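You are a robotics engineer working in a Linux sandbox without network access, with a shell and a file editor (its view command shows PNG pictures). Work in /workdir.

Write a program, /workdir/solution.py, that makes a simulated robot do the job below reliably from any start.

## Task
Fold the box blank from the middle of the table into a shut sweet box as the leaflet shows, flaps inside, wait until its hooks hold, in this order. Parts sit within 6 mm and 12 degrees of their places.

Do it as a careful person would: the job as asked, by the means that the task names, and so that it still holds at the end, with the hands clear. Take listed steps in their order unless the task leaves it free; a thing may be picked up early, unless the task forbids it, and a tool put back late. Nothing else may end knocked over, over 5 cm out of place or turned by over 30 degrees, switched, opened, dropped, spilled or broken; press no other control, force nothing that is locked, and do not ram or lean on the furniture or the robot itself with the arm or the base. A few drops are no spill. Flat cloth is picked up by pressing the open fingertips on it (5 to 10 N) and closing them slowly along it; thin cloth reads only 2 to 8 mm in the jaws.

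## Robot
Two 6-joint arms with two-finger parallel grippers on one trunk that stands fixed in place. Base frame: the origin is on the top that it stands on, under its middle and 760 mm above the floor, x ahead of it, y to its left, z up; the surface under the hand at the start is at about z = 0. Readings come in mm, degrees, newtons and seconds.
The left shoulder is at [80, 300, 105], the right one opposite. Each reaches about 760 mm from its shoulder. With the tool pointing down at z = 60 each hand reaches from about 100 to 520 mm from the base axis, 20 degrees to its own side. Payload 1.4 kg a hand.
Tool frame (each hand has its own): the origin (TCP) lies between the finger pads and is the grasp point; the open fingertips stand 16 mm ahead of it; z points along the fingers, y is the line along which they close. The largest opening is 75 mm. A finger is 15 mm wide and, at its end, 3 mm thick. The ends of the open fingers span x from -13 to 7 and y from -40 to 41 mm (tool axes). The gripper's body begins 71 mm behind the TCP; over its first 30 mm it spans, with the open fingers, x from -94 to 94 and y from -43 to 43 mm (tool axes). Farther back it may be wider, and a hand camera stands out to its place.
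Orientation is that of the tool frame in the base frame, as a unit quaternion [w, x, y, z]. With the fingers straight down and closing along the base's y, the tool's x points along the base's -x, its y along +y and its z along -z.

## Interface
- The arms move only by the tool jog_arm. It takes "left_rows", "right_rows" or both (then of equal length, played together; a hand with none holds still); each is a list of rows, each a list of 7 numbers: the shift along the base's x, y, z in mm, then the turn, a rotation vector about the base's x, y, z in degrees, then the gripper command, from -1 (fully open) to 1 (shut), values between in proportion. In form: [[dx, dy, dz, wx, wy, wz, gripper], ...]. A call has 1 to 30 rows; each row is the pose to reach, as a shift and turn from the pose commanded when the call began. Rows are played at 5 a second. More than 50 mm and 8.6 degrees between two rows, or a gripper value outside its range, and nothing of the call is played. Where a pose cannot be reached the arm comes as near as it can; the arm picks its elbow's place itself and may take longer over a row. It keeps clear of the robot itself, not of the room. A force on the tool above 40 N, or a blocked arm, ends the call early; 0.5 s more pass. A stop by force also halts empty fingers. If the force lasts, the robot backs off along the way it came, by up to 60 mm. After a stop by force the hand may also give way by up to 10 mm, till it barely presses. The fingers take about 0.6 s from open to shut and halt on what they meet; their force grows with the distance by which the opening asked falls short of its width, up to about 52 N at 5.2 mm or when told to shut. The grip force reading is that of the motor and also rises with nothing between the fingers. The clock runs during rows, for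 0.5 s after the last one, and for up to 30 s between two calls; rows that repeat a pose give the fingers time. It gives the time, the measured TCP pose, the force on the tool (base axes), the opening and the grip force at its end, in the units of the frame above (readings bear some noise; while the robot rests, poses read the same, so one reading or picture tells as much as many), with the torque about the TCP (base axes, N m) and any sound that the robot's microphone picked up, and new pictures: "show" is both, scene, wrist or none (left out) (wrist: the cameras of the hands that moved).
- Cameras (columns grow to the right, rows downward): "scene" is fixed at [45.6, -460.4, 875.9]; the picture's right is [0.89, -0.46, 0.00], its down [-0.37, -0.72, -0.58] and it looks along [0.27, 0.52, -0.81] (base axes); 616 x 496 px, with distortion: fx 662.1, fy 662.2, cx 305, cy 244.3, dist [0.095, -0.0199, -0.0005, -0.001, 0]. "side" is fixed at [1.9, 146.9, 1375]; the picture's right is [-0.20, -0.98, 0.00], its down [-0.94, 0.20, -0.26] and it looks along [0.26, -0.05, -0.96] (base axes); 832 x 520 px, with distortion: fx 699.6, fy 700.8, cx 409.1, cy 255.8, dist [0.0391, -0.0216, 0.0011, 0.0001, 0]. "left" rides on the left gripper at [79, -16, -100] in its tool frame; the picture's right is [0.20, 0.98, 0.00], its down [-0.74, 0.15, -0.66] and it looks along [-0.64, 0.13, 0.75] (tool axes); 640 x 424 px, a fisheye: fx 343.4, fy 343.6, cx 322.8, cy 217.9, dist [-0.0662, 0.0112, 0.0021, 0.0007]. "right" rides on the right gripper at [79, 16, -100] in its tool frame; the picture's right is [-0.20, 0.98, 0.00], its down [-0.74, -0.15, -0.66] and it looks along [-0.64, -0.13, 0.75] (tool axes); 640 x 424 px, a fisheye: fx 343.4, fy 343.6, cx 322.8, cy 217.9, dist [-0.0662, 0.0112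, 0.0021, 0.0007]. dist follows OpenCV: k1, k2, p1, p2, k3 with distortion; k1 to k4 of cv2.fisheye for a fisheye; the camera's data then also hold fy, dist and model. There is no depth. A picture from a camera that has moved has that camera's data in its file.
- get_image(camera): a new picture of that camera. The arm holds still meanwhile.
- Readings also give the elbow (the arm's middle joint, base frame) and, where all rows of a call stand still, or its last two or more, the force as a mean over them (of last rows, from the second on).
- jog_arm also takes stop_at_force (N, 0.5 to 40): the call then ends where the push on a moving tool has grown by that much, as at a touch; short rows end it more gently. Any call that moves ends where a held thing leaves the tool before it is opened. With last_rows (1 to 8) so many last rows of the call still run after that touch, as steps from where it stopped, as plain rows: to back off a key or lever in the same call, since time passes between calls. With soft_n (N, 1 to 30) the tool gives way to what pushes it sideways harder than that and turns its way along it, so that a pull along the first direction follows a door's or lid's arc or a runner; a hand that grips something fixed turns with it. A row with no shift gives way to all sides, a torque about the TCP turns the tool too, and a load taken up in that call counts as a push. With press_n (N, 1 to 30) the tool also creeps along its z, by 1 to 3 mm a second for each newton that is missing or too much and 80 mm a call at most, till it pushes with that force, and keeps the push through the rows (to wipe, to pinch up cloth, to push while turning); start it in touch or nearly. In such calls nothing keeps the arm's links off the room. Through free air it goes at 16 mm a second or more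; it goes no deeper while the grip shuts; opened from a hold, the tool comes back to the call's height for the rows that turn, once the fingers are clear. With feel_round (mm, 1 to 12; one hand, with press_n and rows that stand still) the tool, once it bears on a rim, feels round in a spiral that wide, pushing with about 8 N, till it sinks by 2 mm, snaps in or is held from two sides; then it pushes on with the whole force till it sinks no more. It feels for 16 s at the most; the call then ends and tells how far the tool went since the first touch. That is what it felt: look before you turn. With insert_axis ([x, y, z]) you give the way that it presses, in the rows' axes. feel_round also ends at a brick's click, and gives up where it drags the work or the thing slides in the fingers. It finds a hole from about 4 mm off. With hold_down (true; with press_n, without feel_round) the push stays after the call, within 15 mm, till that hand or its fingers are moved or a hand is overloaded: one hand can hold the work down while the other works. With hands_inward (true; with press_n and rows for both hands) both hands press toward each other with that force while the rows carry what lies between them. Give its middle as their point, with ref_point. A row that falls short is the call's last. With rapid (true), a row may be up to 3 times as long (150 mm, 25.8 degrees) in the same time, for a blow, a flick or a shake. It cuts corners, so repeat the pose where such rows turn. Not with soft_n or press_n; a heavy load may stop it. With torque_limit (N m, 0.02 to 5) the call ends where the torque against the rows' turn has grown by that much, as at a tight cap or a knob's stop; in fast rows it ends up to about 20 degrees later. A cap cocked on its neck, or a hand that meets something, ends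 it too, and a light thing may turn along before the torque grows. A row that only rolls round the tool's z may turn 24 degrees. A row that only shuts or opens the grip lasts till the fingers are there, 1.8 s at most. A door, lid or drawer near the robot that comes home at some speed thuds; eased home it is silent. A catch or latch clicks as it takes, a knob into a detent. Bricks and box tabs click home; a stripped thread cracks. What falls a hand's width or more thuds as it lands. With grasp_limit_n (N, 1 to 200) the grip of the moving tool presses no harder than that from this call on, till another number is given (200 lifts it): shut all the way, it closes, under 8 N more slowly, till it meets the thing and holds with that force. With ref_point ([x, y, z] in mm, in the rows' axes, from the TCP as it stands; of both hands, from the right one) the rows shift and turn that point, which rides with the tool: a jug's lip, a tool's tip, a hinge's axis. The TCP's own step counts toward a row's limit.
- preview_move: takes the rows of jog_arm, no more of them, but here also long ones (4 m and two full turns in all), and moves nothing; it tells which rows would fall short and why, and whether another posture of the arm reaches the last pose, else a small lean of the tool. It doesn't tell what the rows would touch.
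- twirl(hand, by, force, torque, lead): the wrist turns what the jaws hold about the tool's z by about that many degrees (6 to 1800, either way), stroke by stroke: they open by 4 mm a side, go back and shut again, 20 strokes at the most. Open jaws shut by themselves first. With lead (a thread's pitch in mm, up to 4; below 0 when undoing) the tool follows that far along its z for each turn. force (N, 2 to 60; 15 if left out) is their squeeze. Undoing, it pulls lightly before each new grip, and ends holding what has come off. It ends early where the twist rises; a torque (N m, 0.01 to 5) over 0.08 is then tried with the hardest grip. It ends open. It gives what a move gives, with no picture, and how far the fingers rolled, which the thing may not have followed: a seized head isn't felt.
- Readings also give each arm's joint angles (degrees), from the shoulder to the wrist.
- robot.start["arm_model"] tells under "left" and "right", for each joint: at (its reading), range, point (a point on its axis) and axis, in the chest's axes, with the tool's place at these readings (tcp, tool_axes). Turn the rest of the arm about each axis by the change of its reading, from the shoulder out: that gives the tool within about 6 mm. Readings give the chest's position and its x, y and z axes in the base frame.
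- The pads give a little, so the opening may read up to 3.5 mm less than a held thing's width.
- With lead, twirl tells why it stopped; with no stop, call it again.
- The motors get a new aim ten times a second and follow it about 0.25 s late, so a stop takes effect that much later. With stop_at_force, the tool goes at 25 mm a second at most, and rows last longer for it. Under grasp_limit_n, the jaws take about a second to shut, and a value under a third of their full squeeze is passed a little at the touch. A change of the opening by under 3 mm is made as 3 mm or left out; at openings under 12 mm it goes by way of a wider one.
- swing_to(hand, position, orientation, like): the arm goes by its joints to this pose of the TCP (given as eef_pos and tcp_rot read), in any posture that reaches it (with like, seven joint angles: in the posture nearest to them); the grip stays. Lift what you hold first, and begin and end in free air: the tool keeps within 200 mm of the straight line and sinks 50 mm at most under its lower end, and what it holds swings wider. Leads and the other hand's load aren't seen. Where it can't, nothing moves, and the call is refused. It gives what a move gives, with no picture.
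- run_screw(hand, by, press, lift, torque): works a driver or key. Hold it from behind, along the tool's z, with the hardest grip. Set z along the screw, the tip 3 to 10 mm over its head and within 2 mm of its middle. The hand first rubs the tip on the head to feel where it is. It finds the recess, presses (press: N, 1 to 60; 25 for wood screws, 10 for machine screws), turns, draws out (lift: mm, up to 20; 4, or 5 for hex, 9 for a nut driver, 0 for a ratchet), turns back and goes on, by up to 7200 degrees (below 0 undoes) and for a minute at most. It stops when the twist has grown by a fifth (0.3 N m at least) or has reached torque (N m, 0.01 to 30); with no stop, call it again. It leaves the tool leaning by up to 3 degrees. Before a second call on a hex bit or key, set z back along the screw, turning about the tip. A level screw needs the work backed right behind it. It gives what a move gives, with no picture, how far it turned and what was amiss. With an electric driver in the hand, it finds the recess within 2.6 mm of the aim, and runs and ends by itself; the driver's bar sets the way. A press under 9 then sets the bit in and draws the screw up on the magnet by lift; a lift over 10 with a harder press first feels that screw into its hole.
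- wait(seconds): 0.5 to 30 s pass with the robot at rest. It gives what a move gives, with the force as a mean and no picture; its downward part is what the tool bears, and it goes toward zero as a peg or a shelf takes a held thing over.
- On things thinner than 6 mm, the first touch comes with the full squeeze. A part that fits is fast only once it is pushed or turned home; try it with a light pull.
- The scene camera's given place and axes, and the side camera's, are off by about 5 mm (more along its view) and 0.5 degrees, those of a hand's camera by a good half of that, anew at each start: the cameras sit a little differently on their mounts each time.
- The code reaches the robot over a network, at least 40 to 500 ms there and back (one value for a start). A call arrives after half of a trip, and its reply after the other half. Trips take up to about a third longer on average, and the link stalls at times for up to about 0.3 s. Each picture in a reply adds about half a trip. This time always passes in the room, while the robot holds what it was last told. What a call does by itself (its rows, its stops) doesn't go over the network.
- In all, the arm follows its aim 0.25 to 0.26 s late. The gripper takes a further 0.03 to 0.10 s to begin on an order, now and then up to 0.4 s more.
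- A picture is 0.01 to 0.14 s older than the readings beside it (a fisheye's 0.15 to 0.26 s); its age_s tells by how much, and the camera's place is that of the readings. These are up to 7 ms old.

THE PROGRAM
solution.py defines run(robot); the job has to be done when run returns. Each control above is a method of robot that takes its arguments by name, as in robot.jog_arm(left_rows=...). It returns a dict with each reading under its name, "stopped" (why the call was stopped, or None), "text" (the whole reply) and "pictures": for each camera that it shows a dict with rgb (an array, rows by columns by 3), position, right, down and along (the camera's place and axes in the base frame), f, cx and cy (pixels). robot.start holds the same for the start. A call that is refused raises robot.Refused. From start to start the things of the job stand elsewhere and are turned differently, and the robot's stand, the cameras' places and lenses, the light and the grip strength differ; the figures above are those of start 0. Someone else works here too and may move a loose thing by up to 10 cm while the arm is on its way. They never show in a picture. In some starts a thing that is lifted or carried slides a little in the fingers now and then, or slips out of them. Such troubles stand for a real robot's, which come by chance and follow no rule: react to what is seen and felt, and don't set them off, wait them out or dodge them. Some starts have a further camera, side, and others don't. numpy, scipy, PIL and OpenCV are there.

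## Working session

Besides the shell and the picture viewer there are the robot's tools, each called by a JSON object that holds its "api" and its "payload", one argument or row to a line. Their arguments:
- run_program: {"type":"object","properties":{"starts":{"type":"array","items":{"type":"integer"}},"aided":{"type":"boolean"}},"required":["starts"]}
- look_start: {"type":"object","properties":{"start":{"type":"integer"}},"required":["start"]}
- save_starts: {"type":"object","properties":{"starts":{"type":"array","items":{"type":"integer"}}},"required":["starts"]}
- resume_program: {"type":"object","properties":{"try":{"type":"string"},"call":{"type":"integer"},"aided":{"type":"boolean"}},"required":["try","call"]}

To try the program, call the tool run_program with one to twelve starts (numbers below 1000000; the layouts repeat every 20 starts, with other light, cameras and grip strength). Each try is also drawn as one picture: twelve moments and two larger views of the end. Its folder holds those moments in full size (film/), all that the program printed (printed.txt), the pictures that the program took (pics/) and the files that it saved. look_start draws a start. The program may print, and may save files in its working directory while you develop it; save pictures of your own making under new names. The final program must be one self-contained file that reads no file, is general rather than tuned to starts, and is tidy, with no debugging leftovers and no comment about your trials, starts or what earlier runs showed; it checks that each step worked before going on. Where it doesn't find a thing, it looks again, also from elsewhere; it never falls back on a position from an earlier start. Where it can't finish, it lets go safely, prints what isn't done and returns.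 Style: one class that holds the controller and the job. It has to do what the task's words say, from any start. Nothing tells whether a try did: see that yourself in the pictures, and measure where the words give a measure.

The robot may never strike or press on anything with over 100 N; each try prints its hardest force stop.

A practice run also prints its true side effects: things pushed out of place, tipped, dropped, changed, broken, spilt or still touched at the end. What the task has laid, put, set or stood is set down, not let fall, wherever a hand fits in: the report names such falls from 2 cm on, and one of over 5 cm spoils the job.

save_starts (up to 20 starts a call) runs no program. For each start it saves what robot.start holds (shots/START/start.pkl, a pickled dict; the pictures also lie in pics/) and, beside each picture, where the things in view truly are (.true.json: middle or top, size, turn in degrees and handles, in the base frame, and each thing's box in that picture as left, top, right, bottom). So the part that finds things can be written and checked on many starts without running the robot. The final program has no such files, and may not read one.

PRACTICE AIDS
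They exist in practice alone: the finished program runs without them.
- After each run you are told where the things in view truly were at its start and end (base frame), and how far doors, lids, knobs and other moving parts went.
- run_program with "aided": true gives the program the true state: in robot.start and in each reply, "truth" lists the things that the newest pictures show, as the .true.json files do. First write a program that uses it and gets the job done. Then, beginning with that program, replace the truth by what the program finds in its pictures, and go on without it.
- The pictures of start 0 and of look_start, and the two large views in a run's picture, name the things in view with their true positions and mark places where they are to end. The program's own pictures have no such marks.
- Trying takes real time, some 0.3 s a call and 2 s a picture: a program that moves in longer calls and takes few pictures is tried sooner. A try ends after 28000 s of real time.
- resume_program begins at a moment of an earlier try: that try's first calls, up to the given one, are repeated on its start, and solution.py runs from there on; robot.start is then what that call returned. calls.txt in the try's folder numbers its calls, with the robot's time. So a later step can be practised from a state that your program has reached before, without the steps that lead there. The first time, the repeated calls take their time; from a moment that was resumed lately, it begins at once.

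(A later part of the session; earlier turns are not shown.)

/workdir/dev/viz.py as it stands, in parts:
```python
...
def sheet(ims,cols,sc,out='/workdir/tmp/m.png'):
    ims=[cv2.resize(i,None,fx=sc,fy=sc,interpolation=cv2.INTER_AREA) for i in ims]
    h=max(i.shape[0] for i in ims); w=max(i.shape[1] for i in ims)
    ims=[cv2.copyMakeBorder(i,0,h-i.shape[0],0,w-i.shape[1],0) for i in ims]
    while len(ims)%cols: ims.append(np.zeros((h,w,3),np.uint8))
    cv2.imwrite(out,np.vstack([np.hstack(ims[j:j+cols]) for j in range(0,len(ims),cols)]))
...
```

```bash
cd /workdir; cat dev/harness.py; cat solution.py; cat tmp/dry.py tmp/chk.sh; cat dev/viz.py
```

```text
import os,sys,time,copy
from viz import *
from scipy.spatial import ConvexHull
def cyl(a,b,r,n=10):
    a,b=np.array(a,float),np.array(b,float); d=unit(b-a); e=unit(np.cross(d,[.3,.5,.8])); f=np.cross(d,e)
    ring=[r*(e*cos(t)+f*sin(t)) for t in np.arange(n)*360/n]; return np.vstack([a+ring,b+ring])
def parts(j,hand,q,w):
    T,P,A=j.true_chain(hand,q); out=[('f' if i<6 else 'rack',carry(T,h)) for i,h in enumerate(hand_hulls(w))]
    y=-18 if hand=='left' else 18
    out.append(('motor',carry(T,cyl([-44,0,-116],[-44,0,-200],32))))
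    out.append(('cam',carry(T,np.array([89,y,-127])+19*BALL)))
    out.append(('stalk',carry(T,cyl([-12,0,-135],[89,y,-127],8,6))))
    out.append(('w5',cyl(P[4]+A[4]*15,P[4]-A[4]*70,34)))
    out.append(('w4',np.vstack([cyl(P[3]-A[3]*38,P[3]+A[3]*38,34),cyl(P[4]+A[4]*15,P[4]-A[4]*40,30)])))
    out.append(('fore',cyl(P[2],P[3],38))); out.append(('upper',cyl(P[1],P[2],36)))
    return out
def surf(H):
    f=np.linspace(0,1,6)[:,None,None]; s=ConvexHull(H).simplices; e=np.vstack([s[:,:2],s[:,1:],s[:,::2]])
    return (f*H[e[:,0]]+(1-f)*H[e[:,1]]).reshape(-1,3)
def sdist(H,X):
    eq=ConvexHull(H).equations; return (X@eq[:,:3].T+eq[:,3]).max(1).min()
def panel_pts():
    out=[]
    for i,P in enumerate(OUTLINE):
        g=np.mgrid[P[:,0].min():P[:,0].max():5,P[:,1].min():P[:,1].max():5].reshape(2,-1).T
        g=g[[cv2.pointPolygonTest(P.astype(np.float32),tuple(map(float,x)),False)>=0 for x in g]]
        out.append(np.vstack([np.c_[g,np.zeros(len(g))],EDGE_PLACE[EDGE_PANEL==i]]))
    return out
PP=panel_pts()
POLE=cyl([0,0,0],[0,0,900],27); FOOT=cyl([0,0,0],[0,0,100],52)
PILE=np.array([[x,y,z] for x,y in ((420,218),(295,265),(215,345),(200,520),(540,520),(540,340)) for z in (-10,45)],float)
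def clear(j,cfg,box=True,lim=12):
    """cfg {hand:(q,w)} -> {pair: distance} under lim"""
    out={}; H={h:parts(j,h,*cfg[h]) for h in HANDS}
    def put(k,d):
        if d<lim: out[k]=min(out.get(k,1e9),d)
    near=lambda a,b:np.maximum(a.min(0)-b.max(0),b.min(0)-a.max(0)).max()<lim
    F=panel_frames(j.box,j.x[ANGLES]); X=[carry(f,p) for f,p in zip(F,PP)]
    for h in HANDS:
        for n,a in H[h]:
            if n!='upper': put(f'{h[0]}.{n}/table',a[:,2].min())
            low=a[a[:,2]<260]
            if len(low): put(f'{h[0]}.{n}/FAR',520-low[:,0].max())
            if near(a,PILE): put(f'{h[0]}.{n}/PILE',sdist(PILE,surf(a)))
            for o in (POLE,FOOT):
                if near(a,o): put(f'{h[0]}.{n}/pole',sdist(o,surf(a)))
            if n in('f','rack','cam','motor'):
                for nm,o in (('base',cyl([60,300*(1 if h=='left' else -1),0],[60,300*(1 if h=='left' else -1),140],48)),H[h][-1]):
                    if near(a,o): put(f'{h[0]}.{n}/{nm}',sdist(o,surf(a)))
            if box:
                for name,x in zip(PANELS,X):
                    if near(a,x): put(f'{h[0]}.{n}/{name}',sdist(a,x))
    for n,a in H['left']:
        for m,b in H['right']:
            if near(a,b): put(f'l.{n}/r.{m}',min(sdist(a,surf(b)),sdist(b,surf(a))))
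    return out
def sketch(j,cfg=None,eye=(-1,-.5,.7),size=480,sc=1.1,text='',at=None):
    cfg=cfg or {h:(j.aim[h],j.width[h]) for h in HANDS}
    d=-unit(eye); r=unit(np.cross(d,[0,0,1])); dn=np.cross(d,r); R=np.array([r,dn,d]); c=carry(j.box,[0,0,80] if at is None else at)
    tris=[]
    for F,P,n in zip(panel_frames(j.box,j.x[ANGLES]),OUTLINE,PANELS):
        X=carry(F,np.c_[P,np.zeros(len(P))]); tris.append((X,(120,170,210) if n[:-1] not in('fhook','bhook','corner') else (90,140,230),True))
    for h in HANDS:
        for n,a in parts(j,h,*cfg[h]):
            hull=ConvexHull(a)
            for s,e in zip(hull.simplices,hull.equations):
                if e[:3]@d<0: tris.append((a[s],(200,120,90) if h=='left' else (110,180,110),False))
    im=np.full((size,size,3),245,np.uint8); Z=np.full((size,size),1e9); yy,xx=np.mgrid[:size,:size]
    for X,col,edge in tris:
        Y=(X-c)@R.T*sc; p=Y[:,:2]+size/2; n=np.linalg.svd(Y-Y.mean(0))[2][2]
        if abs(n[2])<.02: continue
        m=np.zeros((size,size),np.uint8); cv2.fillPoly(m,[p.round().astype(np.int32)],1)
        if edge: cv2.polylines(m,[p.round().astype(np.int32)],True,2)
        z=Y[0,2]-((xx-p[0,0])*n[0]+(yy-p[0,1])*n[1])/n[2]; k=(m>0)&(z<Z); Z[k]=z[k]
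        im[k]=np.array(col)*(.55+.45*abs(n@unit([.3,.5,.8]))); im[k&(m==2)]=30
    cv2.putText(im,text,(4,16),0,.5,(0,0,200),1); return im
def truth_state(r):
    T=[t for t in r.get('truth',[]) if -290<t['centre'][1]<270 and t['centre'][0]<515]
    b=[t for t in T if t['name']=='box blank']; out={TRUE[t['name']]:t['now'] for t in T if t['name'] in TRUE}
    return (b[0] if b else None),out
class DryRobot:
    Refused=RuntimeError
    def __init__(s): s.start=Fake(0).start
class Harness:
    dry=False; n=0; verbose=True; frames=None
    def say(s,*a):
        t=' '.join(str(x) for x in a)
        if s.dry: print(t)
        else: open('full.txt','a').write(t+'\n')
    def note(s,*a):
        if s.dry or getattr(s,'loud',False): print(*a)
        if not s.dry: s.say('==',*a)
    def save(s):
        if not s.dry:
            os.makedirs('st',exist_ok=True)
            pickle.dump({k:v for k,v in s.__dict__.items() if k not in('robot','views','now')}|{'now':{k:v for k,v in s.now.items() if k!='pictures'},'views':[]},open(f'st/{s.n}.pkl','wb'))
    def resume(s,run,n):
        s.__dict__.update(pickle.load(open(f'/workdir/runs/{run}/st/{n}.pkl','rb')))
        s.views=[]
    def call(s,tool,**a):
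        if s.dry: return
        s.save()
        r=super().call(tool,**a); s.n+=1
        if 'truth' in r:
            b,t=truth_state(r); s.tr=getattr(s,'tr',{})|t; s.fresh=t
            if b: s.tb=b
        if tool=='get_image': return r
        for l in r['text'].split('\n'):
            if l and not (l.startswith(('t:','left_','right_','chest')) or 'joints allow' in l): s.say('    >',l[:250])
        if r['stopped']: s.note(f'#{s.n} STOPPED',r['stopped'][:200])
        return r
    def tell(s,tag=''):
        if s.dry: return
        b=getattr(s,'tb',None); old=s.__dict__.setdefault('told',{}); new={k:v for k,v in getattr(s,'fresh',{}).items() if abs(v-old.get(k,999))>=2}; old.update(new)
        s.note(f"#{s.n} t={s.now['t']:.0f} {tag}",'%d %d %d y%d t%d'%(*b['centre'],round((b['yaw']+270)%360-180),b['tilt']) if b else '',' '.join(f'{k}={v:.0f}' for k,v in new.items()),' '.join(h[7:] for h in s.heard[getattr(s,'nh',0):] if 'thud' not in h))
        s.nh=len(s.heard)
    def play(s,steps,hold=0,**o):
        if s.dry:
            N=max(map(len,steps.values())); worst={}
            for i in sorted({*range(0,N,2),N-1}):
                cfg={h:steps[h][min(i,len(steps[h])-1)] if h in steps else (s.aim[h],s.width[h]) for h in HANDS}
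                for k,d in clear(s,cfg,box=s.boxcheck).items(): worst[k]=min(worst.get(k,99),d)
            for h in steps: s.aim[h],s.width[h]=steps[h][-1]
            mg=min(np.minimum(q-s.model[h]['range'][:,0],s.model[h]['range'][:,1]-q).min() for h in steps for q,_ in steps[h])
            s.time=getattr(s,'time',0)+(N+hold)*.2+.8
            print(f'  {sys._getframe(2).f_code.co_name}:{sys._getframe(2).f_lineno} {"".join(h[0] for h in steps)} rows {N} margin {mg:.0f}',' '.join(f'{k}={d:.0f}' for k,d in sorted(worst.items(),key=lambda x:x[1])[:9]))
            return True
        ok=super().play(steps,hold,**o)
        t=f"#{s.n} t={s.now['t']} {sys._getframe(2).f_code.co_name}:{sys._getframe(2).f_lineno}"
        for h in steps:
            E=inv(s.box)@s.pose(h); A=inv(s.box)@s.aimed(h)
            t+=f" | {h[0]} at {E[:3,3]} err {E[:3,3]-A[:3,3]} {rotvec(E[:3,:3]@A[:3,:3].T)} F {np.array(s.now[h+'_force'])@s.box[:3,:3]} w {s.now[h+'_width']}"
        s.say(t)
        if getattr(s,'fresh',None): s.say('      T:',s.tb['centre'] if hasattr(s,'tb') else '',' '.join(f'{k}={v:.0f}' for k,v in s.fresh.items()))
        return ok
    boxcheck=True
    def look(s,*c,**k):
        if s.dry: s.snap('look'); s.time=getattr(s,'time',0)+1.5; return .9
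        t=time.time(); q=super().look(*c,**k); os.makedirs('ov',exist_ok=True)
        for v in s.views[-len(c):]: cv2.imwrite(f"ov/{s.n:03d}_{v['name']}.jpg",overlay(v,1,f'{q:.2f}'))
        sd=np.sqrt(np.diag(s.P))[ANGLES]
        s.say(f'#{s.n} look {c} share {q:.2f} pose',s.x[POSE],'true',getattr(s,'tb',{}).get('centre'),' '.join(f"{n}={s.angle(n):.0f}"+(f"({s.tr[n]:.0f})" if n in getattr(s,'fresh',{}) else '')+('?' if sd[i]>3 else '') for i,n in enumerate(PANELS) if i),f'{time.time()-t:.1f}s')
        return q
    def snap(s,text=''):
        if s.dry:
            if s.frames is not None: s.frames.append((text,copy.deepcopy({k:getattr(s,k) for k in('x','aim','width')})))
    def shot(s,*cams):
        if s.dry: return s.snap('shot')
        os.makedirs('ov',exist_ok=True)
        for c in cams: cv2.imwrite(f'ov/{s.n+1:03d}_{c}.jpg',s.call('get_image',camera=c)['pictures'][c]['rgb'][...,::-1])
    def pose(s,h): return s.aimed(h) if s.dry else super().pose(h)

def start(cls,robot):
    if 'arm_model' not in robot.start:
        j=cls(DryRobot()); j.robot=robot
    else: j=cls(robot)
    try: j.script()
    except Halt as e: j.note('HALT',e); print('HALT',e)
    j.save()
import sys; sys.path.insert(0,'/workdir/dev')
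from harness import *
from job import *
class Dev(Harness,Job):
    def script(s):
        s.dry0=(-90,270,-15); s.find()
        if not s.dry: s.survey(True); s.place()
        s.survey(); s.fold_walls(); s.first_hook(); s.front_hook('left'); s.let_go(['right']); s.front_hook('right'); s.back_hook('right'); s.let_go(['left'])
        s.corner_tabs(); s.tuck_flap(); s.side_flaps(); s.tuck_in(); s.shut(); s.shot('scene')
def run(robot): start(Dev,robot)
import sys; sys.path.insert(0,'dev'); sys.path.insert(0,'.')
from harness import *
import solution
j=solution.Dev(DryRobot()); j.dry=True; j.frames=[]
try: j.script()
except Halt as e: print('HALT',e); j.snap('halt')
print('time',j.time)
sel=[int(a) for a in sys.argv[1].split(',')] if len(sys.argv)>1 else []
eyes=eval(sys.argv[2]) if len(sys.argv)>2 else [(-1,-.5,.7)]
ims=[]
for i in sel:
    t,st=j.frames[i]; j.__dict__.update(st)
    for e in eyes: ims.append(sketch(j,eye=e,text=f'{i} {t}'))
print([f'{i}:{t}' for i,(t,_) in enumerate(j.frames)])
if ims: sheet(ims,min(3,len(ims)),1)
python tmp/dry.py "$@" | python -c "
import sys,re
for l in sys.stdin:
    m=re.search(r'margin (-?\d+)',l)
    bad=[x for x in re.findall(r'\S+=-?\d+',l) if re.search(r'PILE|FAR|pole|base|upper|/r\.|(cam|motor|w4|w5|fore|stalk)/',x) and int(x.split('=')[1])<8]
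    if not m: print(l[:100].strip())
    elif int(m.group(1))<6 or bad: print(l.split('margin')[0],m.group(1),bad)
"
import sys,json,pickle,glob
from core import *
np.set_printoptions(suppress=True,linewidth=220,precision=1)
TRUE={'front wall':'front','back wall':'back','far end wall':'endR','near end wall':'endL','far front hook tab':'fhookR','near front hook tab':'fhookL','far back hook tab':'bhookR','near back hook tab':'bhookL','lid':'lid','tuck flap':'tuck','far lid side flap':'sideR','near lid side flap':'sideL','far lid corner tab':'cornerR','near lid corner tab':'cornerL'}
A0=np.array([dict(floor=0,front=51.5,back=-1.4,endR=23.9,endL=37.8,fhookR=10,fhookL=20,bhookR=24,bhookL=61.9,lid=1,tuck=34,sideR=33.9,sideL=31.9,cornerR=16,cornerL=41.9)[n] for n in PANELS])
def load(f):
    c=json.load(open(f[:-4]+'.json')); c['rgb']=cv2.imread(f)[...,::-1].copy(); return c
def overlay(v,k=1,text=''):
    im=cv2.resize(v['cam']['rgb'][...,::-1],None,fx=k,fy=k,interpolation=cv2.INTER_CUBIC); m=v.get('edges')
    im[cv2.resize(cv2.morphologyEx(v['free'],cv2.MORPH_GRADIENT,np.ones((2,2))),(im.shape[1],im.shape[0]),interpolation=0)>0]=(255,128,0)
    if m:
      for p,d,w,u in zip(m['p'],m['offset'],m['weight'],m['outline']|m['inner']):
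        cv2.circle(im,tuple(((p+.5)*k).astype(int)),1,(0,255,0) if w>0 and abs(d)<2 else (0,0,255) if u else (255,255,0),-1)
    cv2.putText(im,text,(5,im.shape[0]-8),0,0.6,(0,255,255),2)
    return im
def sheet(ims,cols,sc,out='/workdir/tmp/m.png'):
    ims=[cv2.resize(i,None,fx=sc,fy=sc,interpolation=cv2.INTER_AREA) for i in ims]
    h=max(i.shape[0] for i in ims); w=max(i.shape[1] for i in ims)
    ims=[cv2.copyMakeBorder(i,0,h-i.shape[0],0,w-i.shape[1],0) for i in ims]
    while len(ims)%cols: ims.append(np.zeros((h,w,3),np.uint8))
    cv2.imwrite(out,np.vstack([np.hstack(ims[j:j+cols]) for j in range(0,len(ims),cols)]))
class Fake:
    def __init__(s,n): s.start=pickle.load(open(f'/workdir/shots/{n}/start.pkl','rb'))
```

```bash
cd /workdir; for s in 4 12; do echo "=== $s"; grep -E "^==|look" runs/034_start$s/full.txt | cut -c1-330 | head -48; done
```

```text
=== 4
#4 look ('left', 'right') share 0.83 pose [   0.     0.     8.7  294.2 -112.7    1.2] true [290.0, -110.0, 1.0] front=54(52) back=-1(-1) lid=0(1) tuck=29(34) endR=19(24) fhookR=4(10) bhookR=18(24) sideR=27(34)? cornerR=15(16) endL=38(38) fhookL=22(20) bhookL=61(62) sideL=31(32) cornerL=42(42) 4.2s
#8 look ('left', 'right') share 0.81 pose [   0.     0.     8.4  291.2 -115.5    1.2] true [290.0, -110.0, 1.0] front=53(52) back=-1(-1) lid=1(1) tuck=29(34) endR=20(24) fhookR=6(20) bhookR=18(24) sideR=27(34) cornerR=16(16) endL=38(38) fhookL=22(20) bhookL=61(62) sideL=31(32) cornerL=42(42) 8.1s
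== place right 11 18 [-1. -0.  0.] [-0.  1.  0.]
#12 look ('right',) share 0.82 pose [   0.     0.     7.9  287.5 -115.1    1.2] true [290.0, -110.0, 1.0] front=53(52) back=-1 lid=1 tuck=29 endR=21(24) fhookR=5(10) bhookR=20 sideR=28 cornerR=16 endL=38(38) fhookL=22(20) bhookL=61 sideL=31 cornerL=42 8.1s
#20 look ('right',) share 0.75 pose [  0.    0.  -54.4 245.7 -62.5   1.2] true [244.0, -60.0, 1.0] front=53(52) back=-1 lid=1 tuck=29 endR=20(24) fhookR=5(10) bhookR=20 sideR=27 cornerR=16 endL=38(37) fhookL=22(18) bhookL=61 sideL=31 cornerL=42 1.3s
== #20 t=37 placed 244 -60 1 y-54 t0 front=52 fhookR=10 fhookL=18 endL=37 endR=24 
== place right 6 7 [0.9 0.4 0. ] [-0.4  0.9  0. ]
#24 look ('right',) share 0.85 pose [ -0.1  -0.  -54.8 243.5 -60.6   1.2] true [244.0, -60.0, 1.0] front=53(52) back=-1 lid=1 tuck=29 endR=20(24) fhookR=5(10) bhookR=20 sideR=27 cornerR=15 endL=38(37) fhookL=22(18) bhookL=61 sideL=31 cornerL=42 1.4s
#32 look ('right',) share 0.87 pose [  0.   -0.  -90.6 267.1 -13.7   1.2] true [272.0, -13.0, 1.0] front=55(53) back=-1 lid=1 tuck=29 endR=20(23) fhookR=5(10) bhookR=20 sideR=27 cornerR=16 endL=38(37) fhookL=22(17) bhookL=61 sideL=31 cornerL=42 1.4s
== #32 t=57 placed 272 -13 1 y-89 t0  
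#36 look ('left', 'right') share 0.83 pose [ -0.1   0.  -90.3 271.5 -12.2   1.2] true [272.0, -13.0, 1.0] front=52(53) back=-1(-0) lid=1 tuck=29 endR=21(23) fhookR=5(10) bhookR=20(24) sideR=27 cornerR=16 endL=38(37) fhookL=22(17) bhookL=61(61) sideL=31(31) cornerL=42 2.2s
#40 look ('left', 'right') share 0.81 pose [ -0.   -0.  -90.3 271.8 -13.1   1.2] true [272.0, -13.0, 1.0] front=52(53) back=-1(-0) lid=1 tuck=29 endR=21(23) fhookR=6(20) bhookR=21(24) sideR=31(33) cornerR=16 endL=38(37) fhookL=21(17) bhookL=61(61) sideL=30(31) cornerL=42 2.1s
#44 look ('left', 'right') share 0.82 pose [ -0.   -0.1 -90.7 272.9 -14.5   1.2] true [272.0, -13.0, 1.0] front=52(53) back=-1(-0) lid=1 tuck=29 endR=22(23) fhookR=6(10) bhookR=21(24) sideR=31(33) cornerR=16 endL=37(37) fhookL=21(17) bhookL=61(61) sideL=30(31) cornerL=42 2.8s
== #47 t=78 ends up 272 -10 1 y-90 t0 endR=90 endL=91 bhookR=24 bhookL=61 back=0 sideR=33 lid=-0 sideL=31 cornerR=16 tuck=33 
#52 look ('right',) share 0.76 pose [ -0.3  -0.4 -90.9 273.7 -14.5   1.5] true [272.0, -10.0, 1.0] front=52(52) back=-1(0) lid=1(-0) tuck=29 endR=45(42)? fhookR=6(20) bhookR=21(23) sideR=31 cornerR=16 endL=91(91) fhookL=21(17) bhookL=61(60) sideL=30(31) cornerL=41(42) 2.2s
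== #55 t=93 front up 272 -10 1 y-90 t0 front=90 fhookR=20 endR=41 
#60 look ('right',) share 0.88 pose [ -0.   -0.1 -90.8 272.4 -13.2   1.1] true [272.0, -10.0, 1.0] front=50(55)? back=-1(0) lid=1(-0) tuck=29(32) endR=42(40)? fhookR=5(1)? bhookR=21(23) sideR=32(32) cornerR=16(16) endL=91(91) fhookL=21(17) bhookL=61(60) sideL=30(30) cornerL=41 2.2s
== #62 t=106 side 272 -11 2 y-90 t1 sideR=41 front=54 fhookR=1 cornerL=41 
== #64 t=110 pinned 272 -11 1 y-90 t0 endL=85 lid=-3 back=3 
== #65 t=113 half 273 -12 1 y-90 t0 sideR=34 back=49 
== #67 t=115 forked 273 -12 1 y-90 t0 sideR=38 bhookL=59 back=47 tuck=31 
== #69 t=119 back up 272 -14 1 y-91 t0 sideR=22 endL=89 bhookL=53 bhookR=0 endR=38 back=91 lid=-8 
== #70 t=120 pressed 273 -13 1 y-90 t0 lid=-6 
== #72 t=123 unpinned 273 -13 1 y-90 t0 endL=86 bhookR=4 lid=-1 back=87 
#75 look ('left',) share 0.48 pose [ -0.1   0.  -91.2 273.4 -14.6   1.2] true [273.0, -12.0, 1.0] front=50? back=88(87) lid=-4(-1) tuck=29(30) endR=33(38) fhookR=5(20)? bhookR=3(4)? sideR=20(23)? cornerR=16(16) endL=85(86) fhookL=21(16) bhookL=61(53) sideL=30(29) cornerL=41(41) 2.7s
== #77 t=134 back wiped 272 -12 1 y-90 t0 bhookL=90 endL=90 sideL=29 fhookR=20 
== #78 t=137 pressed 275 -16 1 y-87 t0 sideR=28 
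#82 look ('left',) share 0.47 pose [ -0.   -0.1 -89.5 272.1 -15.8   1.2] true [270.0, -14.0, 1.0] front=50? back=88(86) lid=-4(-0) tuck=29(30) endR=32(38) fhookR=5(20)? bhookR=4(4)? sideR=19(25) cornerR=16(16) endL=85(86) fhookL=21(16) bhookL=90(54) sideL=30(29) cornerL=41(41) 2.5s
== #82 t=141 off 270 -14 1 y-88 t0 sideR=25 bhookL=54 endL=86 
#86 look ('left', 'right') share 0.02 pose [  0.    0.  -89.4 272.7 -16.2   1.2] true [241.0, 24.0, 1.0] front=51(53)? back=90(-0) lid=-5 tuck=29 endR=32(37) fhookR=5(20)? bhookR=4(6)? sideR=19(25) cornerR=16(16) endL=90(52) fhookL=21(16) bhookL=89(52) sideL=30(29) cornerL=41 2.2s
== #86 t=144 hook 1 241 24 1 y-108 t0 endL=52 bhookL=52 bhookR=6 back=-0 
#90 look ('right',) share 0.02 pose [  0.    0.  -89.9 271.9 -14.2   1.2] true [241.0, 24.0, 1.0] front=49(53) back=90(-0) lid=-4 tuck=29 endR=32(37) fhookR=5(1)? bhookR=4(6)? sideR=19(25) cornerR=16 endL=90(52) fhookL=21(16) bhookL=89(52) sideL=30 cornerL=41 1.6s
#95 look ('left',) share 0.02 pose [  0.1  -0.1 -89.9 271.7 -14.4   1.2] true [241.0, 24.0, 1.0] front=91(53) back=90(-0) lid=-4(0) tuck=29 endR=32(36) fhookR=5(1)? bhookR=4(6)? sideR=19(25) cornerR=16 endL=90(52) fhookL=21(16)? bhookL=89(52) sideL=30(29) cornerL=41 1.3s
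== #95 t=160 front held 241 24 1 y-108 t0 fhookR=1 
== #96 t=162 end up 241 24 1 y-108 t0  
== #97 t=165 wiped 241 24 1 y-108 t0  
== #98 t=168 pressed 241 24 1 y-108 t0  
#102 look ('left',) share 0.01 pose [  0.    0.1 -90.2 272.3 -14.3   1.2] true [241.0, 24.0, 1.0] front=91(53) back=90(-0) lid=-4(0) tuck=29 endR=32(36) fhookR=5(1)? bhookR=4(6)? sideR=19(25) cornerR=16 endL=90(52) fhookL=90(16) bhookL=89(52) sideL=30(29) cornerL=41 1.4s
== #102 t=172 off 241 24 1 y-108 t0  
#107 look ('left',) share 0.00 pose [  0.    0.2 -90.2 272.4 -14.1   1.2] true [241.0, 24.0, 1.0] front=91(53) back=90(-0) lid=-4(0) tuck=29(30) endR=32(36) fhookR=5(1)? bhookR=4(6)? sideR=19(25) cornerR=16(16) endL=90(50) fhookL=90(16) bhookL=89(52) sideL=30(29) cornerL=41 1.6s
#112 look ('right',) share 0.04 pose [  0.4   0.2 -90.4 272.7 -14.3   1.3] true [241.0, 24.0, 1.0] front=91(53) back=90(-0) lid=-4(0) tuck=29(30) endR=32(36) fhookR=5(1)? bhookR=4(6)? sideR=19(25) cornerR=16(16) endL=90(50) fhookL=90(16) bhookL=89(52) sideL=30(29) cornerL=41(41) 1.4s
== #112 t=186 front held 241 24 1 y-108 t0 endL=50 
== #114 t=191 end up 241 24 1 y-108 t0  
== #115 t=194 wiped 245 31 1 y-109 t0 endR=33 
== #116 t=196 pressed 248 37 1 y-110 t0  
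#120 look ('right',) share 0.06 pose [ -0.3   0.  -90.5 272.6 -14.3   1.4] true [248.0, 37.0, 1.0] front=90(53) back=90(-0) lid=-4(0) tuck=29(29) endR=90(31) fhookR=90(1) bhookR=3(6)? sideR=19(25) cornerR=16(16) endL=90(50) fhookL=90(16) bhookL=89(52) sideL=30(29) cornerL=41(41) 1.5s
== #120 t=200 off 248 37 1 y-110 t0  
#123 look ('right',) share 0.11 pose [ -0.4  -0.2 -90.6 273.5 -14.5   1.4] true [248.0, 37.0, 1.0] front=90(53) back=90(-0) lid=-4(0) tuck=29(29) endR=90(31) fhookR=90(1) bhookR=4(6)? sideR=19(25) cornerR=16(16) endL=90(50) fhookL=90(16) bhookL=89(52) sideL=30(29) cornerL=41(41) 1.8s
=== 12
#4 look ('left', 'right') share 0.84 pose [  0.    0.    7.9 329.8 -63.3   1.2] true [340.0, -60.0, 1.0] front=54(52) back=-1(-1) lid=1(1) tuck=28(34) endR=18(24) fhookR=31(10)? bhookR=18(24) sideR=26(34)? cornerR=23(16)? endL=39(38) fhookL=25(20) bhookL=62(62) sideL=31(32) cornerL=42(42) 5.4s
#8 look ('left', 'right') share 0.81 pose [  0.    0.    7.9 328.5 -63.3   1.2] true [340.0, -60.0, 1.0] front=53(52) back=-1(-1) lid=1(1) tuck=28(34) endR=18(24) fhookR=33(10)? bhookR=19(24) sideR=26(34) cornerR=20(16) endL=39(38) fhookL=21(20) bhookL=61(62) sideL=31(32) cornerL=43(42) 8.5s
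== place right 11 18 [-1. -0.  0.] [-0.  1.  0.]
#12 look ('right',) share 0.81 pose [  0.    0.    8.5 330.2 -62.2   1.2] true [340.0, -60.0, 1.0] front=53(52) back=-1(-1) lid=1 tuck=28(34) endR=19(24) fhookR=6(10) bhookR=20 sideR=26 cornerR=19(16) endL=39(38) fhookL=21(20) bhookL=62 sideL=31 cornerL=43(42) 8.8s
#20 look ('right',) share 0.78 pose [  0.1   0.  -54.5 274.5 -43.6   1.2] true [281.0, -40.0, 1.0] front=53(52) back=-1(-0) lid=1 tuck=28 endR=19(24) fhookR=6(10) bhookR=20 sideR=26 cornerR=19 endL=39(38) fhookL=21(18) bhookL=62(62) sideL=31(32) cornerL=43(42) 1.3s
== #20 t=36 placed 281 -40 1 y-55 t0 front=52 fhookR=10 fhookL=18 endL=38 endR=24 sideL=32 cornerL=42 back=-0 bhookL=62 
== place right 6 7 [0.9 0.4 0. ] [-0.4  0.9  0. ]
#24 look ('right',) share 0.88 pose [  0.   -0.  -54.9 268.9 -38.6   1.2] true [281.0, -40.0, 1.0] front=53(52) back=-1(-0) lid=1 tuck=28 endR=20(24) fhookR=6(10) bhookR=20(24) sideR=27 cornerR=19 endL=38(38) fhookL=21(18) bhookL=61 sideL=30(32) cornerL=42(42) 1.5s
#32 look ('right',) share 0.87 pose [  0.    0.1 -90.  272.5 -12.2   1.2] true [285.0, -15.0, 2.0] front=54(53) back=-1(2) lid=1 tuck=28 endR=20(23) fhookR=6(10) bhookR=21(24) sideR=27 cornerR=19 endL=38(37) fhookL=21(18) bhookL=61(61) sideL=30 cornerL=42 1.3s
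== #32 t=56 placed 285 -15 2 y-90 t1 bhookR=24 
#36 look ('left', 'right') share 0.84 pose [  0.    0.3 -89.9 273.4 -12.8   1.2] true [285.0, -15.0, 2.0] front=54(53) back=-1(2) lid=1(0) tuck=28 endR=21(23) fhookR=6(10) bhookR=21(24) sideR=27(33) cornerR=19(16) endL=38(37) fhookL=21(18) bhookL=61(61) sideL=30(31) cornerL=42(42) 1.9s
#40 look ('left', 'right') share 0.82 pose [  0.1   0.3 -89.9 273.6 -12.9   1.3] true [285.0, -15.0, 2.0] front=54(53) back=-1(2) lid=1(0) tuck=28 endR=21(23) fhookR=7(10) bhookR=21(24) sideR=30(33) cornerR=19(16) endL=38(37) fhookL=20(18) bhookL=61(61) sideL=30(31) cornerL=42(42) 2.2s
#44 look ('left', 'right') share 0.82 pose [  0.1   0.3 -90.3 274.9 -13.7   1.3] true [285.0, -15.0, 2.0] front=54(53) back=-1(2) lid=1(0) tuck=28(33) endR=21(23) fhookR=8(10) bhookR=21(24) sideR=32(33) cornerR=18(16) endL=38(37) fhookL=20(18) bhookL=61(61) sideL=30(31) cornerL=42 2.5s
== #47 t=76 ends up 285 -12 6 y-90 t1 endR=90 endL=93 sideR=33 lid=-0 cornerR=16 tuck=33 
#52 look ('right',) share 0.77 pose [  0.9  -0.2 -90.3 274.6 -14.    1.5] true [286.0, -13.0, 2.0] front=54(52) back=-1(0) lid=1(-0) tuck=28(32) endR=45(42)? fhookR=8(10) bhookR=21(23) sideR=32(33) cornerR=18 endL=91(90) fhookL=20(18) bhookL=61(60) sideL=30(31) cornerL=42(42) 2.0s
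== #55 t=90 front up 286 -13 3 y-90 t1 endL=90 front=90 fhookR=1 endR=40 
#60 look ('right',) share 0.91 pose [  0.5  -0.1 -89.9 275.  -13.2   1.5] true [286.0, -12.0, 2.0] front=50(55)? back=-1(0) lid=1(-0) tuck=28(32) endR=42(40)? fhookR=5(1)? bhookR=21(23) sideR=32(32) cornerR=18(16) endL=91(91) fhookL=20(17) bhookL=61(60) sideL=30(30) cornerL=42(41) 2.2s
== #62 t=103 side 286 -13 4 y-90 t0 sideR=42 front=54 bhookL=60 
== #64 t=107 pinned 286 -13 1 y-90 t0 endL=88 lid=-4 back=4 
== #65 t=109 half 286 -14 1 y-90 t0 sideR=35 back=46 lid=-1 
== #67 t=112 forked 286 -14 1 y-90 t0 sideR=41 back=43 tuck=31 
== #69 t=116 back up 287 -14 1 y-89 t1 sideR=24 bhookR=0 back=91 endR=37 sideL=30 lid=-8 
== #70 t=117 pressed 287 -13 1 y-89 t0  
== #72 t=119 unpinned 287 -13 1 y-89 t0 bhookR=3 bhookL=56 lid=-3 back=88 
#75 look ('left',) share 0.45 pose [ -0.1  -0.  -88.7 274.4 -12.    0.9] true [287.0, -13.0, 1.0] front=50(53)? back=90(88) lid=-4(-2) tuck=28(30) endR=34(37) fhookR=5(1)? bhookR=3(3)? sideR=23(24) cornerR=18(16) endL=87(87) fhookL=20(17) bhookL=61(54) sideL=30(29) cornerL=42(41) 2.6s
== #77 t=130 back wiped 276 -20 1 y-81 t1 sideR=31 
== #78 t=133 pressed 275 -16 1 y-81 t0 bhookL=51 endL=86 back=86 lid=-0 
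#82 look ('left',) share 0.15 pose [  0.1   0.3 -88.8 274.2 -12.    1.2] true [273.0, -18.0, 2.0] front=50(53)? back=89(86) lid=-4(-0) tuck=28(30) endR=33(37) fhookR=5(1)? bhookR=3(5)? sideR=22(30) cornerR=18(16) endL=87(85) fhookL=20(17) bhookL=90(48) sideL=30(29) cornerL=42(41) 2.4s
== #82 t=137 off 273 -18 2 y-82 t1 bhookL=48 bhookR=5 
#86 look ('left', 'right') share 0.04 pose [ -0.    0.  -88.1 275.6  -8.7   1.2] true [243.0, 7.0, 1.0] front=51(53) back=90(-0) lid=-5(0) tuck=28 endR=34(37) fhookR=5(1)? bhookR=3(6)? sideR=22(30) cornerR=18(16) endL=90(51) fhookL=20(17) bhookL=89(44) sideL=30(29) cornerL=42(41) 2.3s
== #86 t=140 hook 1 243 7 1 y-100 t0 bhookL=44 endL=51 back=-0 
#90 look ('right',) share 0.05 pose [ -0.1  -0.  -88.1 276.1  -9.2   1.2] true [243.0, 7.0, 1.0] front=51(53) back=91(-0) lid=-5(0) tuck=28 endR=34(37) fhookR=5(1)? bhookR=3(6)? sideR=22(30) cornerR=18 endL=90(51) fhookL=20(17) bhookL=89(44) sideL=30(29) cornerL=42(41) 1.7s
#95 look ('left',) share 0.07 pose [  0.3  -0.1 -88.1 276.3  -9.2   1.1] true [243.0, 7.0, 1.0] front=91(53) back=91(-0) lid=-5(0) tuck=28(30) endR=34(37) fhookR=5(1)? bhookR=3(6)? sideR=22(30) cornerR=18(16) endL=90(51) fhookL=20(17)? bhookL=89(44) sideL=30(29) cornerL=42 1.3s
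== #95 t=155 front held 243 7 1 y-100 t0  
== #96 t=158 end up 249 -35 1 y-98 t0 endL=38 
== #97 t=160 wiped 254 -49 1 y-97 t0  
== #98 t=163 pressed 255 -54 1 y-96 t0  
#102 look ('left',) share 0.01 pose [ -0.1   0.1 -87.9 276.9  -9.    1.1] true [255.0, -54.0, 1.0] front=91(53) back=91(-0) lid=-5(0) tuck=28(29) endR=34(37) fhookR=5(1)? bhookR=3(6)? sideR=22(30) cornerR=18 endL=90(40) fhookL=90(17) bhookL=89(44) sideL=30(29) cornerL=42 1.5s
== #102 t=167 off 255 -54 1 y-96 t0  
#107 look ('left',) share 0.01 pose [ -0.1   0.1 -88.3 276.7  -8.9   1.2] true [255.0, -54.0, 1.0] front=90(53) back=91(-0) lid=-5(0) tuck=28(29) endR=34(37) fhookR=5(1)? bhookR=3(6)? sideR=22(30) cornerR=18(16) endL=90(40) fhookL=90(17) bhookL=89(44) sideL=30(29) cornerL=42(41) 1.5s
#112 look ('right',) share 0.07 pose [  0.7  -0.3 -88.1 277.9 -10.4   0.8] true [255.0, -54.0, 1.0] front=91(53) back=91(-0) lid=-5(0) tuck=28(29) endR=34(37) fhookR=5(1)? bhookR=3(6)? sideR=22(30) cornerR=18(16) endL=89(40) fhookL=90(17) bhookL=89(44) sideL=30(29) cornerL=42(41) 1.4s
== #112 t=181 front held 255 -54 1 y-96 t0  
== #114 t=185 end up 255 -54 1 y-96 t0 endR=31 
== #115 t=188 wiped 255 -54 1 y-96 t0  
== #116 t=191 pressed 255 -54 1 y-96 t0  
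#120 look ('right',) share 0.03 pose [ -0.4   0.  -88.  278.4 -10.5   1.4] true [255.0, -54.0, 1.0] front=91(53) back=91(-0) lid=-5(0) tuck=28(29) endR=90(31) fhookR=90(1) bhookR=3(6)? sideR=22(30) cornerR=18(16) endL=89(40) fhookL=90(17) bhookL=89(44) sideL=30(29) cornerL=42(41) 1.4s
== #120 t=195 off 255 -54 1 y-96 t0  
#123 look ('right',) share 0.08 pose [ -0.5   0.3 -88.3 278.9 -11.    1.3] true [255.0, -54.0, 1.0] front=91(53) back=91(-0) lid=-5(0) tuck=28(29) endR=90(31) fhookR=90(1) bhookR=3(6)? sideR=22(30) cornerR=18(16) endL=89(40) fhookL=90(17) bhookL=89(44) sideL=30(29) cornerL=42(41) 1.7s
```

```bash
cd /workdir; cat dev/mont.py; for s in 4 12 1 7; do echo "=== $s"; awk '/pressed/ && !a {a=1} a' runs/034_start$s/full.txt | grep -E "^#(7[0-9]|8[0-4]) t=" | cut -c1-260 | head -12; done
```

```text
import sys,cv2,numpy as np,glob,os
# usage: mont.py out cols scale files...
out,cols,sc=sys.argv[1],int(sys.argv[2]),float(sys.argv[3])
fs=sys.argv[4:]
ims=[]
for f in fs:
    im=cv2.imread(f); im=cv2.resize(im,None,fx=sc,fy=sc,interpolation=cv2.INTER_CUBIC if sc>1 else cv2.INTER_AREA)
    cv2.putText(im,os.path.basename(f)[:-4],(5,18),0,0.55,(0,255,0),2); ims.append(im)
h=max(i.shape[0] for i in ims); w=max(i.shape[1] for i in ims)
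ims=[cv2.copyMakeBorder(i,0,h-i.shape[0],0,w-i.shape[1],0) for i in ims]
while len(ims)%cols: ims.append(np.zeros((h,w,3),np.uint8))
cv2.imwrite(out,np.vstack([np.hstack(ims[j:j+cols]) for j in range(0,len(ims),cols)]))
=== 4
#71 t=120.9 first_hook:121 | r at [107.   54.4  94.7] err [0.2 3.9 2.9] [ 1.2  0.  -0.4] F [2.9 2.1 1.8] w 0.2
#72 t=122.7 first_hook:122 | l at [-65.4 -40.5  68.6] err [ 0.6 -0.6 -0.5] [-0.2 -0.1 -0.2] F [-0.5  0.4 -1.8] w 61.9
#73 t=128.6 back_hook:150 | l at [-150.8   43.    54.5] err [-0.6 -1.  -0.8] [ 0.1  0.2 -0.2] F [-0.1  1.1  1.1] w 0.0
#76 t=131.8 back_hook:151 | l at [-111.1   43.    13.9] err [ 0.1 -1.1  0.9] [ 0.2 -0.3 -0.3] F [-1.7  2.7 -0.1] w 0.0
#77 t=134.1 back_hook:152 | l at [-89.1  35.6  15.4] err [-0.9 -0.4 -0.6] [-0.1  0.1  0. ] F [-2.7  4.2 -2.3] w 0.0
#78 t=136.7 press:129 | l at [-87.5  35.5  10.8] err [-5.3 -0.5 -5.2] [-0.2  1.6  0.5] F [-6.  -0.2  0. ] w 0.0 | r at [103.   59.8  96.3] err [3.5 9.7 4.6] [ 2.3 -0.5 -1.4] F [6.9 2.1 3.6] w 0.2
#79 t=137.6 press:130 | l at [-89.5  35.3  13. ] err [-1.2 -0.7 -3. ] [-0.1  0.7  0.2] F [-0.9 -1.6 -1.8] w 0.0 | r at [105.9  55.2  94.6] err [0.3 5.  3. ] [ 1.3  0.  -0.6] F [-1.5  1.6 -0.9] w 0.2
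#80 t=139.8 back_hook:154 | l at [-134.6   35.6   51.6] err [ 0.2 -0.4 -1.5] [-0.5  0.4 -0. ] F [ 0.2  0.1 -2.6] w 0.0
#83 t=143.3 let_go:55 | r at [135.   35.8 123.4] err [-0.6 -0.5 -1.3] [-0.3 -0.1  0.1] F [-1.5  0.2 -1.5] w 75.0
=== 12
#71 t=117.5 first_hook:121 | r at [104.8  52.4  95.1] err [-0.4  3.   2.6] [ 1.1  0.2 -0.1] F [3.  0.7 2.1] w 0.2
#72 t=119.3 first_hook:122 | l at [-67.1 -40.5  67.3] err [-0.5 -0.6 -0.7] [-0.3  0.2 -0.1] F [ 0.3  1.2 -2.5] w 62.3
#73 t=125.0 back_hook:150 | l at [-150.1   44.1   54.2] err [ 0.1  0.2 -1.1] [ 0.6  0.1 -0.3] F [-0.8  0.   2.5] w 0.0
#76 t=128.1 back_hook:151 | l at [-111.7   42.9   13.4] err [-0.6 -1.1  0.2] [ 0.1 -0.  -0.3] F [-1.1 -0.1  1.2] w 0.0
#77 t=130.3 back_hook:152 | l at [-88.5  34.9  16.3] err [-0.2 -1.1  0.2] [ 0.1  0.2 -0.1] F [-0.4  1.4 -1.6] w 0.0
#78 t=132.9 press:129 | l at [-82.9  35.4  16.6] err [-0.6 -0.5  0.5] [ 0.2  0.1 -0.1] F [-0.2  0.   1. ] w 0.0 | r at [102.6  50.7  94.6] err [0.9 3.7 2.5] [ 1.4 -0.  -0. ] F [-0.  -1.   1.8] w 0.2
#79 t=133.7 press:130 | l at [-87.7  36.7  16.6] err [0.6 0.7 0.5] [0.1 0.3 0.1] F [ 0.2 -2.5  0.3] w 0.0 | r at [106.9  50.   95.1] err [-0.8  3.   2.9] [1.1 0.4 0.2] F [-1.5 -2.6 -0.4] w 0.2
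#80 t=135.8 back_hook:154 | l at [-133.8   35.8   52. ] err [ 1.1 -0.3 -1.2] [-0.3  0.2 -0.3] F [-0.1  1.2 -1.8] w 0.0
#83 t=139.3 let_go:55 | r at [137.7  35.3 124.1] err [ 0.1  0.7 -1.4] [-0.4  0.   0.1] F [-0.8 -0.1 -3.7] w 75.0
=== 1
#71 t=122.1 first_hook:121 | r at [107.2  52.   93.3] err [-0.   2.7  2.3] [ 0.8  0.  -0.2] F [ 1.3 -2.2 -2.1] w 0.2
#72 t=123.9 first_hook:122 | l at [-65.7 -39.9  68.1] err [-0. -0. -1.] [-0.3 -0.  -0.3] F [-0.4 -0.2 -2.5] w 62.2
#73 t=129.7 back_hook:150 | l at [-149.8   43.8   57.1] err [ 0.5 -0.5  1.8] [0.4 0.3 0.2] F [-1.3  3.1  0.1] w 0.0
#76 t=132.9 back_hook:151 | l at [-110.6   44.1   14. ] err [ 0.8 -0.2  0.7] [ 0.4 -0.2 -0. ] F [-1.9  3.4  0.5] w 0.0
#77 t=135.0 back_hook:152 | l at [-89.7  35.   14.3] err [-1.4 -1.  -1.9] [-0.1  0.4  0.2] F [-2.5  2.  -1.3] w 0.0
#78 t=137.6 press:129 | l at [-86.6  35.2  10.8] err [-4.4 -0.8 -5.4] [-0.5  1.7  0.6] F [-8.4 -0.4  1.6] w 0.0 | r at [106.5  58.1  95.3] err [ 4.2 10.8  3.8] [ 2.7 -0.8 -1.5] F [7.9 1.6 3.7] w 0.2
#79 t=138.4 press:130 | l at [-89.   35.6  14.2] err [-0.7 -0.3 -2.1] [-0.2  0.8  0.4] F [-1.5  0.  -2.3] w 0.0 | r at [108.7  51.3  94.6] err [0.5 4.1 3.1] [ 1.2 -0.1 -0.5] F [ 0.   0.4 -0.6] w 0.2
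#80 t=140.7 back_hook:154 | l at [-134.4   36.1   52.3] err [ 0.4  0.1 -1.1] [0.1 0.4 0.1] F [ 1.4 -0.4 -2. ] w 0.0
#83 t=144.2 let_go:55 | r at [138.   31.8 123.7] err [-0.4 -1.6 -1.1] [ 0.  -0.1 -0.1] F [-0.1  0.3 -2.1] w 75.0
=== 7
#71 t=126.0 first_hook:121 | r at [107.6  53.4  93.2] err [0.3 3.9 2.6] [ 1.4  0.1 -0.1] F [1.3 3.4 0.8] w 0.3
#72 t=127.9 first_hook:122 | l at [-65.7 -40.7  67.7] err [-0.1 -0.6 -1.2] [-0.2  0.2 -0. ] F [-1.7 -0.2 -1.4] w 61.8
#73 t=133.7 back_hook:150 | l at [-151.    43.9   55.9] err [-0.5 -0.5  0.6] [ 0.1  0.2 -0.1] F [-1.2  2.5  1.1] w 0.0
#76 t=137.1 back_hook:151 | l at [-110.7   43.3   14.3] err [ 0.8 -1.   1.5] [ 0.2 -0.4 -0. ] F [-0.2  0.6  1.9] w 0.0
#77 t=139.2 back_hook:152 | l at [-89.3  34.4  16.1] err [-1.  -1.5  0.3] [ 0.   0.1 -0. ] F [-1.2  1.9 -1.7] w 0.0
#78 t=141.8 press:129 | l at [-87.   35.2  11.2] err [-4.7 -0.7 -4.7] [-0.2  1.7  0.4] F [-5.7 -1.1  1.4] w 0.0 | r at [107.1  56.2  95.6] err [3.9 8.3 3.6] [ 2.2 -0.4 -1.2] F [5.9 0.7 3.2] w 0.3
#79 t=142.7 press:130 | l at [-88.8  35.7  14.2] err [-0.5 -0.2 -1.6] [0.  0.8 0.2] F [ 0.3 -0.3 -2.2] w 0.0 | r at [109.5  53.2  94.8] err [0.4 5.3 2.9] [ 1.8  0.  -0.3] F [-1.4 -0.9  1.2] w 0.3
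#80 t=145.0 back_hook:154 | l at [-135.4   34.9   52.1] err [-0.4 -0.9 -0.7] [-0.1  0.1 -0.1] F [-0.   2.1 -0.1] w 0.0
#83 t=148.9 let_go:55 | r at [140.9  32.8 123.1] err [ 0.9  0.4 -1.9] [-0.4  0.  -0.4] F [-1.3  0.1 -1.7] w 75.1
```

```bash
cd /workdir; python - <<'E'
import sys; sys.path.insert(0,'dev')
from viz import *
ims=[]
for s in (4,12,1):
    fs=sorted(glob.glob(f'runs/034_start{s}/ov/*left.jpg'))
    print(s,[f.split('/')[-1] for f in fs])
for f in ('4/ov/075_left','4/ov/082_left','12/ov/075_left','12/ov/082_left'):
    ims.append(cv2.imread('runs/034_start'+f+'.jpg'))
sheet(ims,2,1)
E
```

```text
4 ['004_left.jpg', '008_left.jpg', '036_left.jpg', '040_left.jpg', '044_left.jpg', '075_left.jpg', '082_left.jpg', '086_left.jpg', '095_left.jpg', '102_left.jpg', '107_left.jpg', '135_left.jpg']
12 ['004_left.jpg', '008_left.jpg', '036_left.jpg', '040_left.jpg', '044_left.jpg', '075_left.jpg', '082_left.jpg', '086_left.jpg', '095_left.jpg', '102_left.jpg', '107_left.jpg', '135_left.jpg', '144_left.jpg', '156_left.jpg', '160_left.jpg', '167_left.jpg']
1 ['004_left.jpg', '008_left.jpg', '036_left.jpg', '040_left.jpg', '044_left.jpg', '075_left.jpg', '082_left.jpg', '086_left.jpg', '095_left.jpg', '102_left.jpg', '107_left.jpg', '135_left.jpg']
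```

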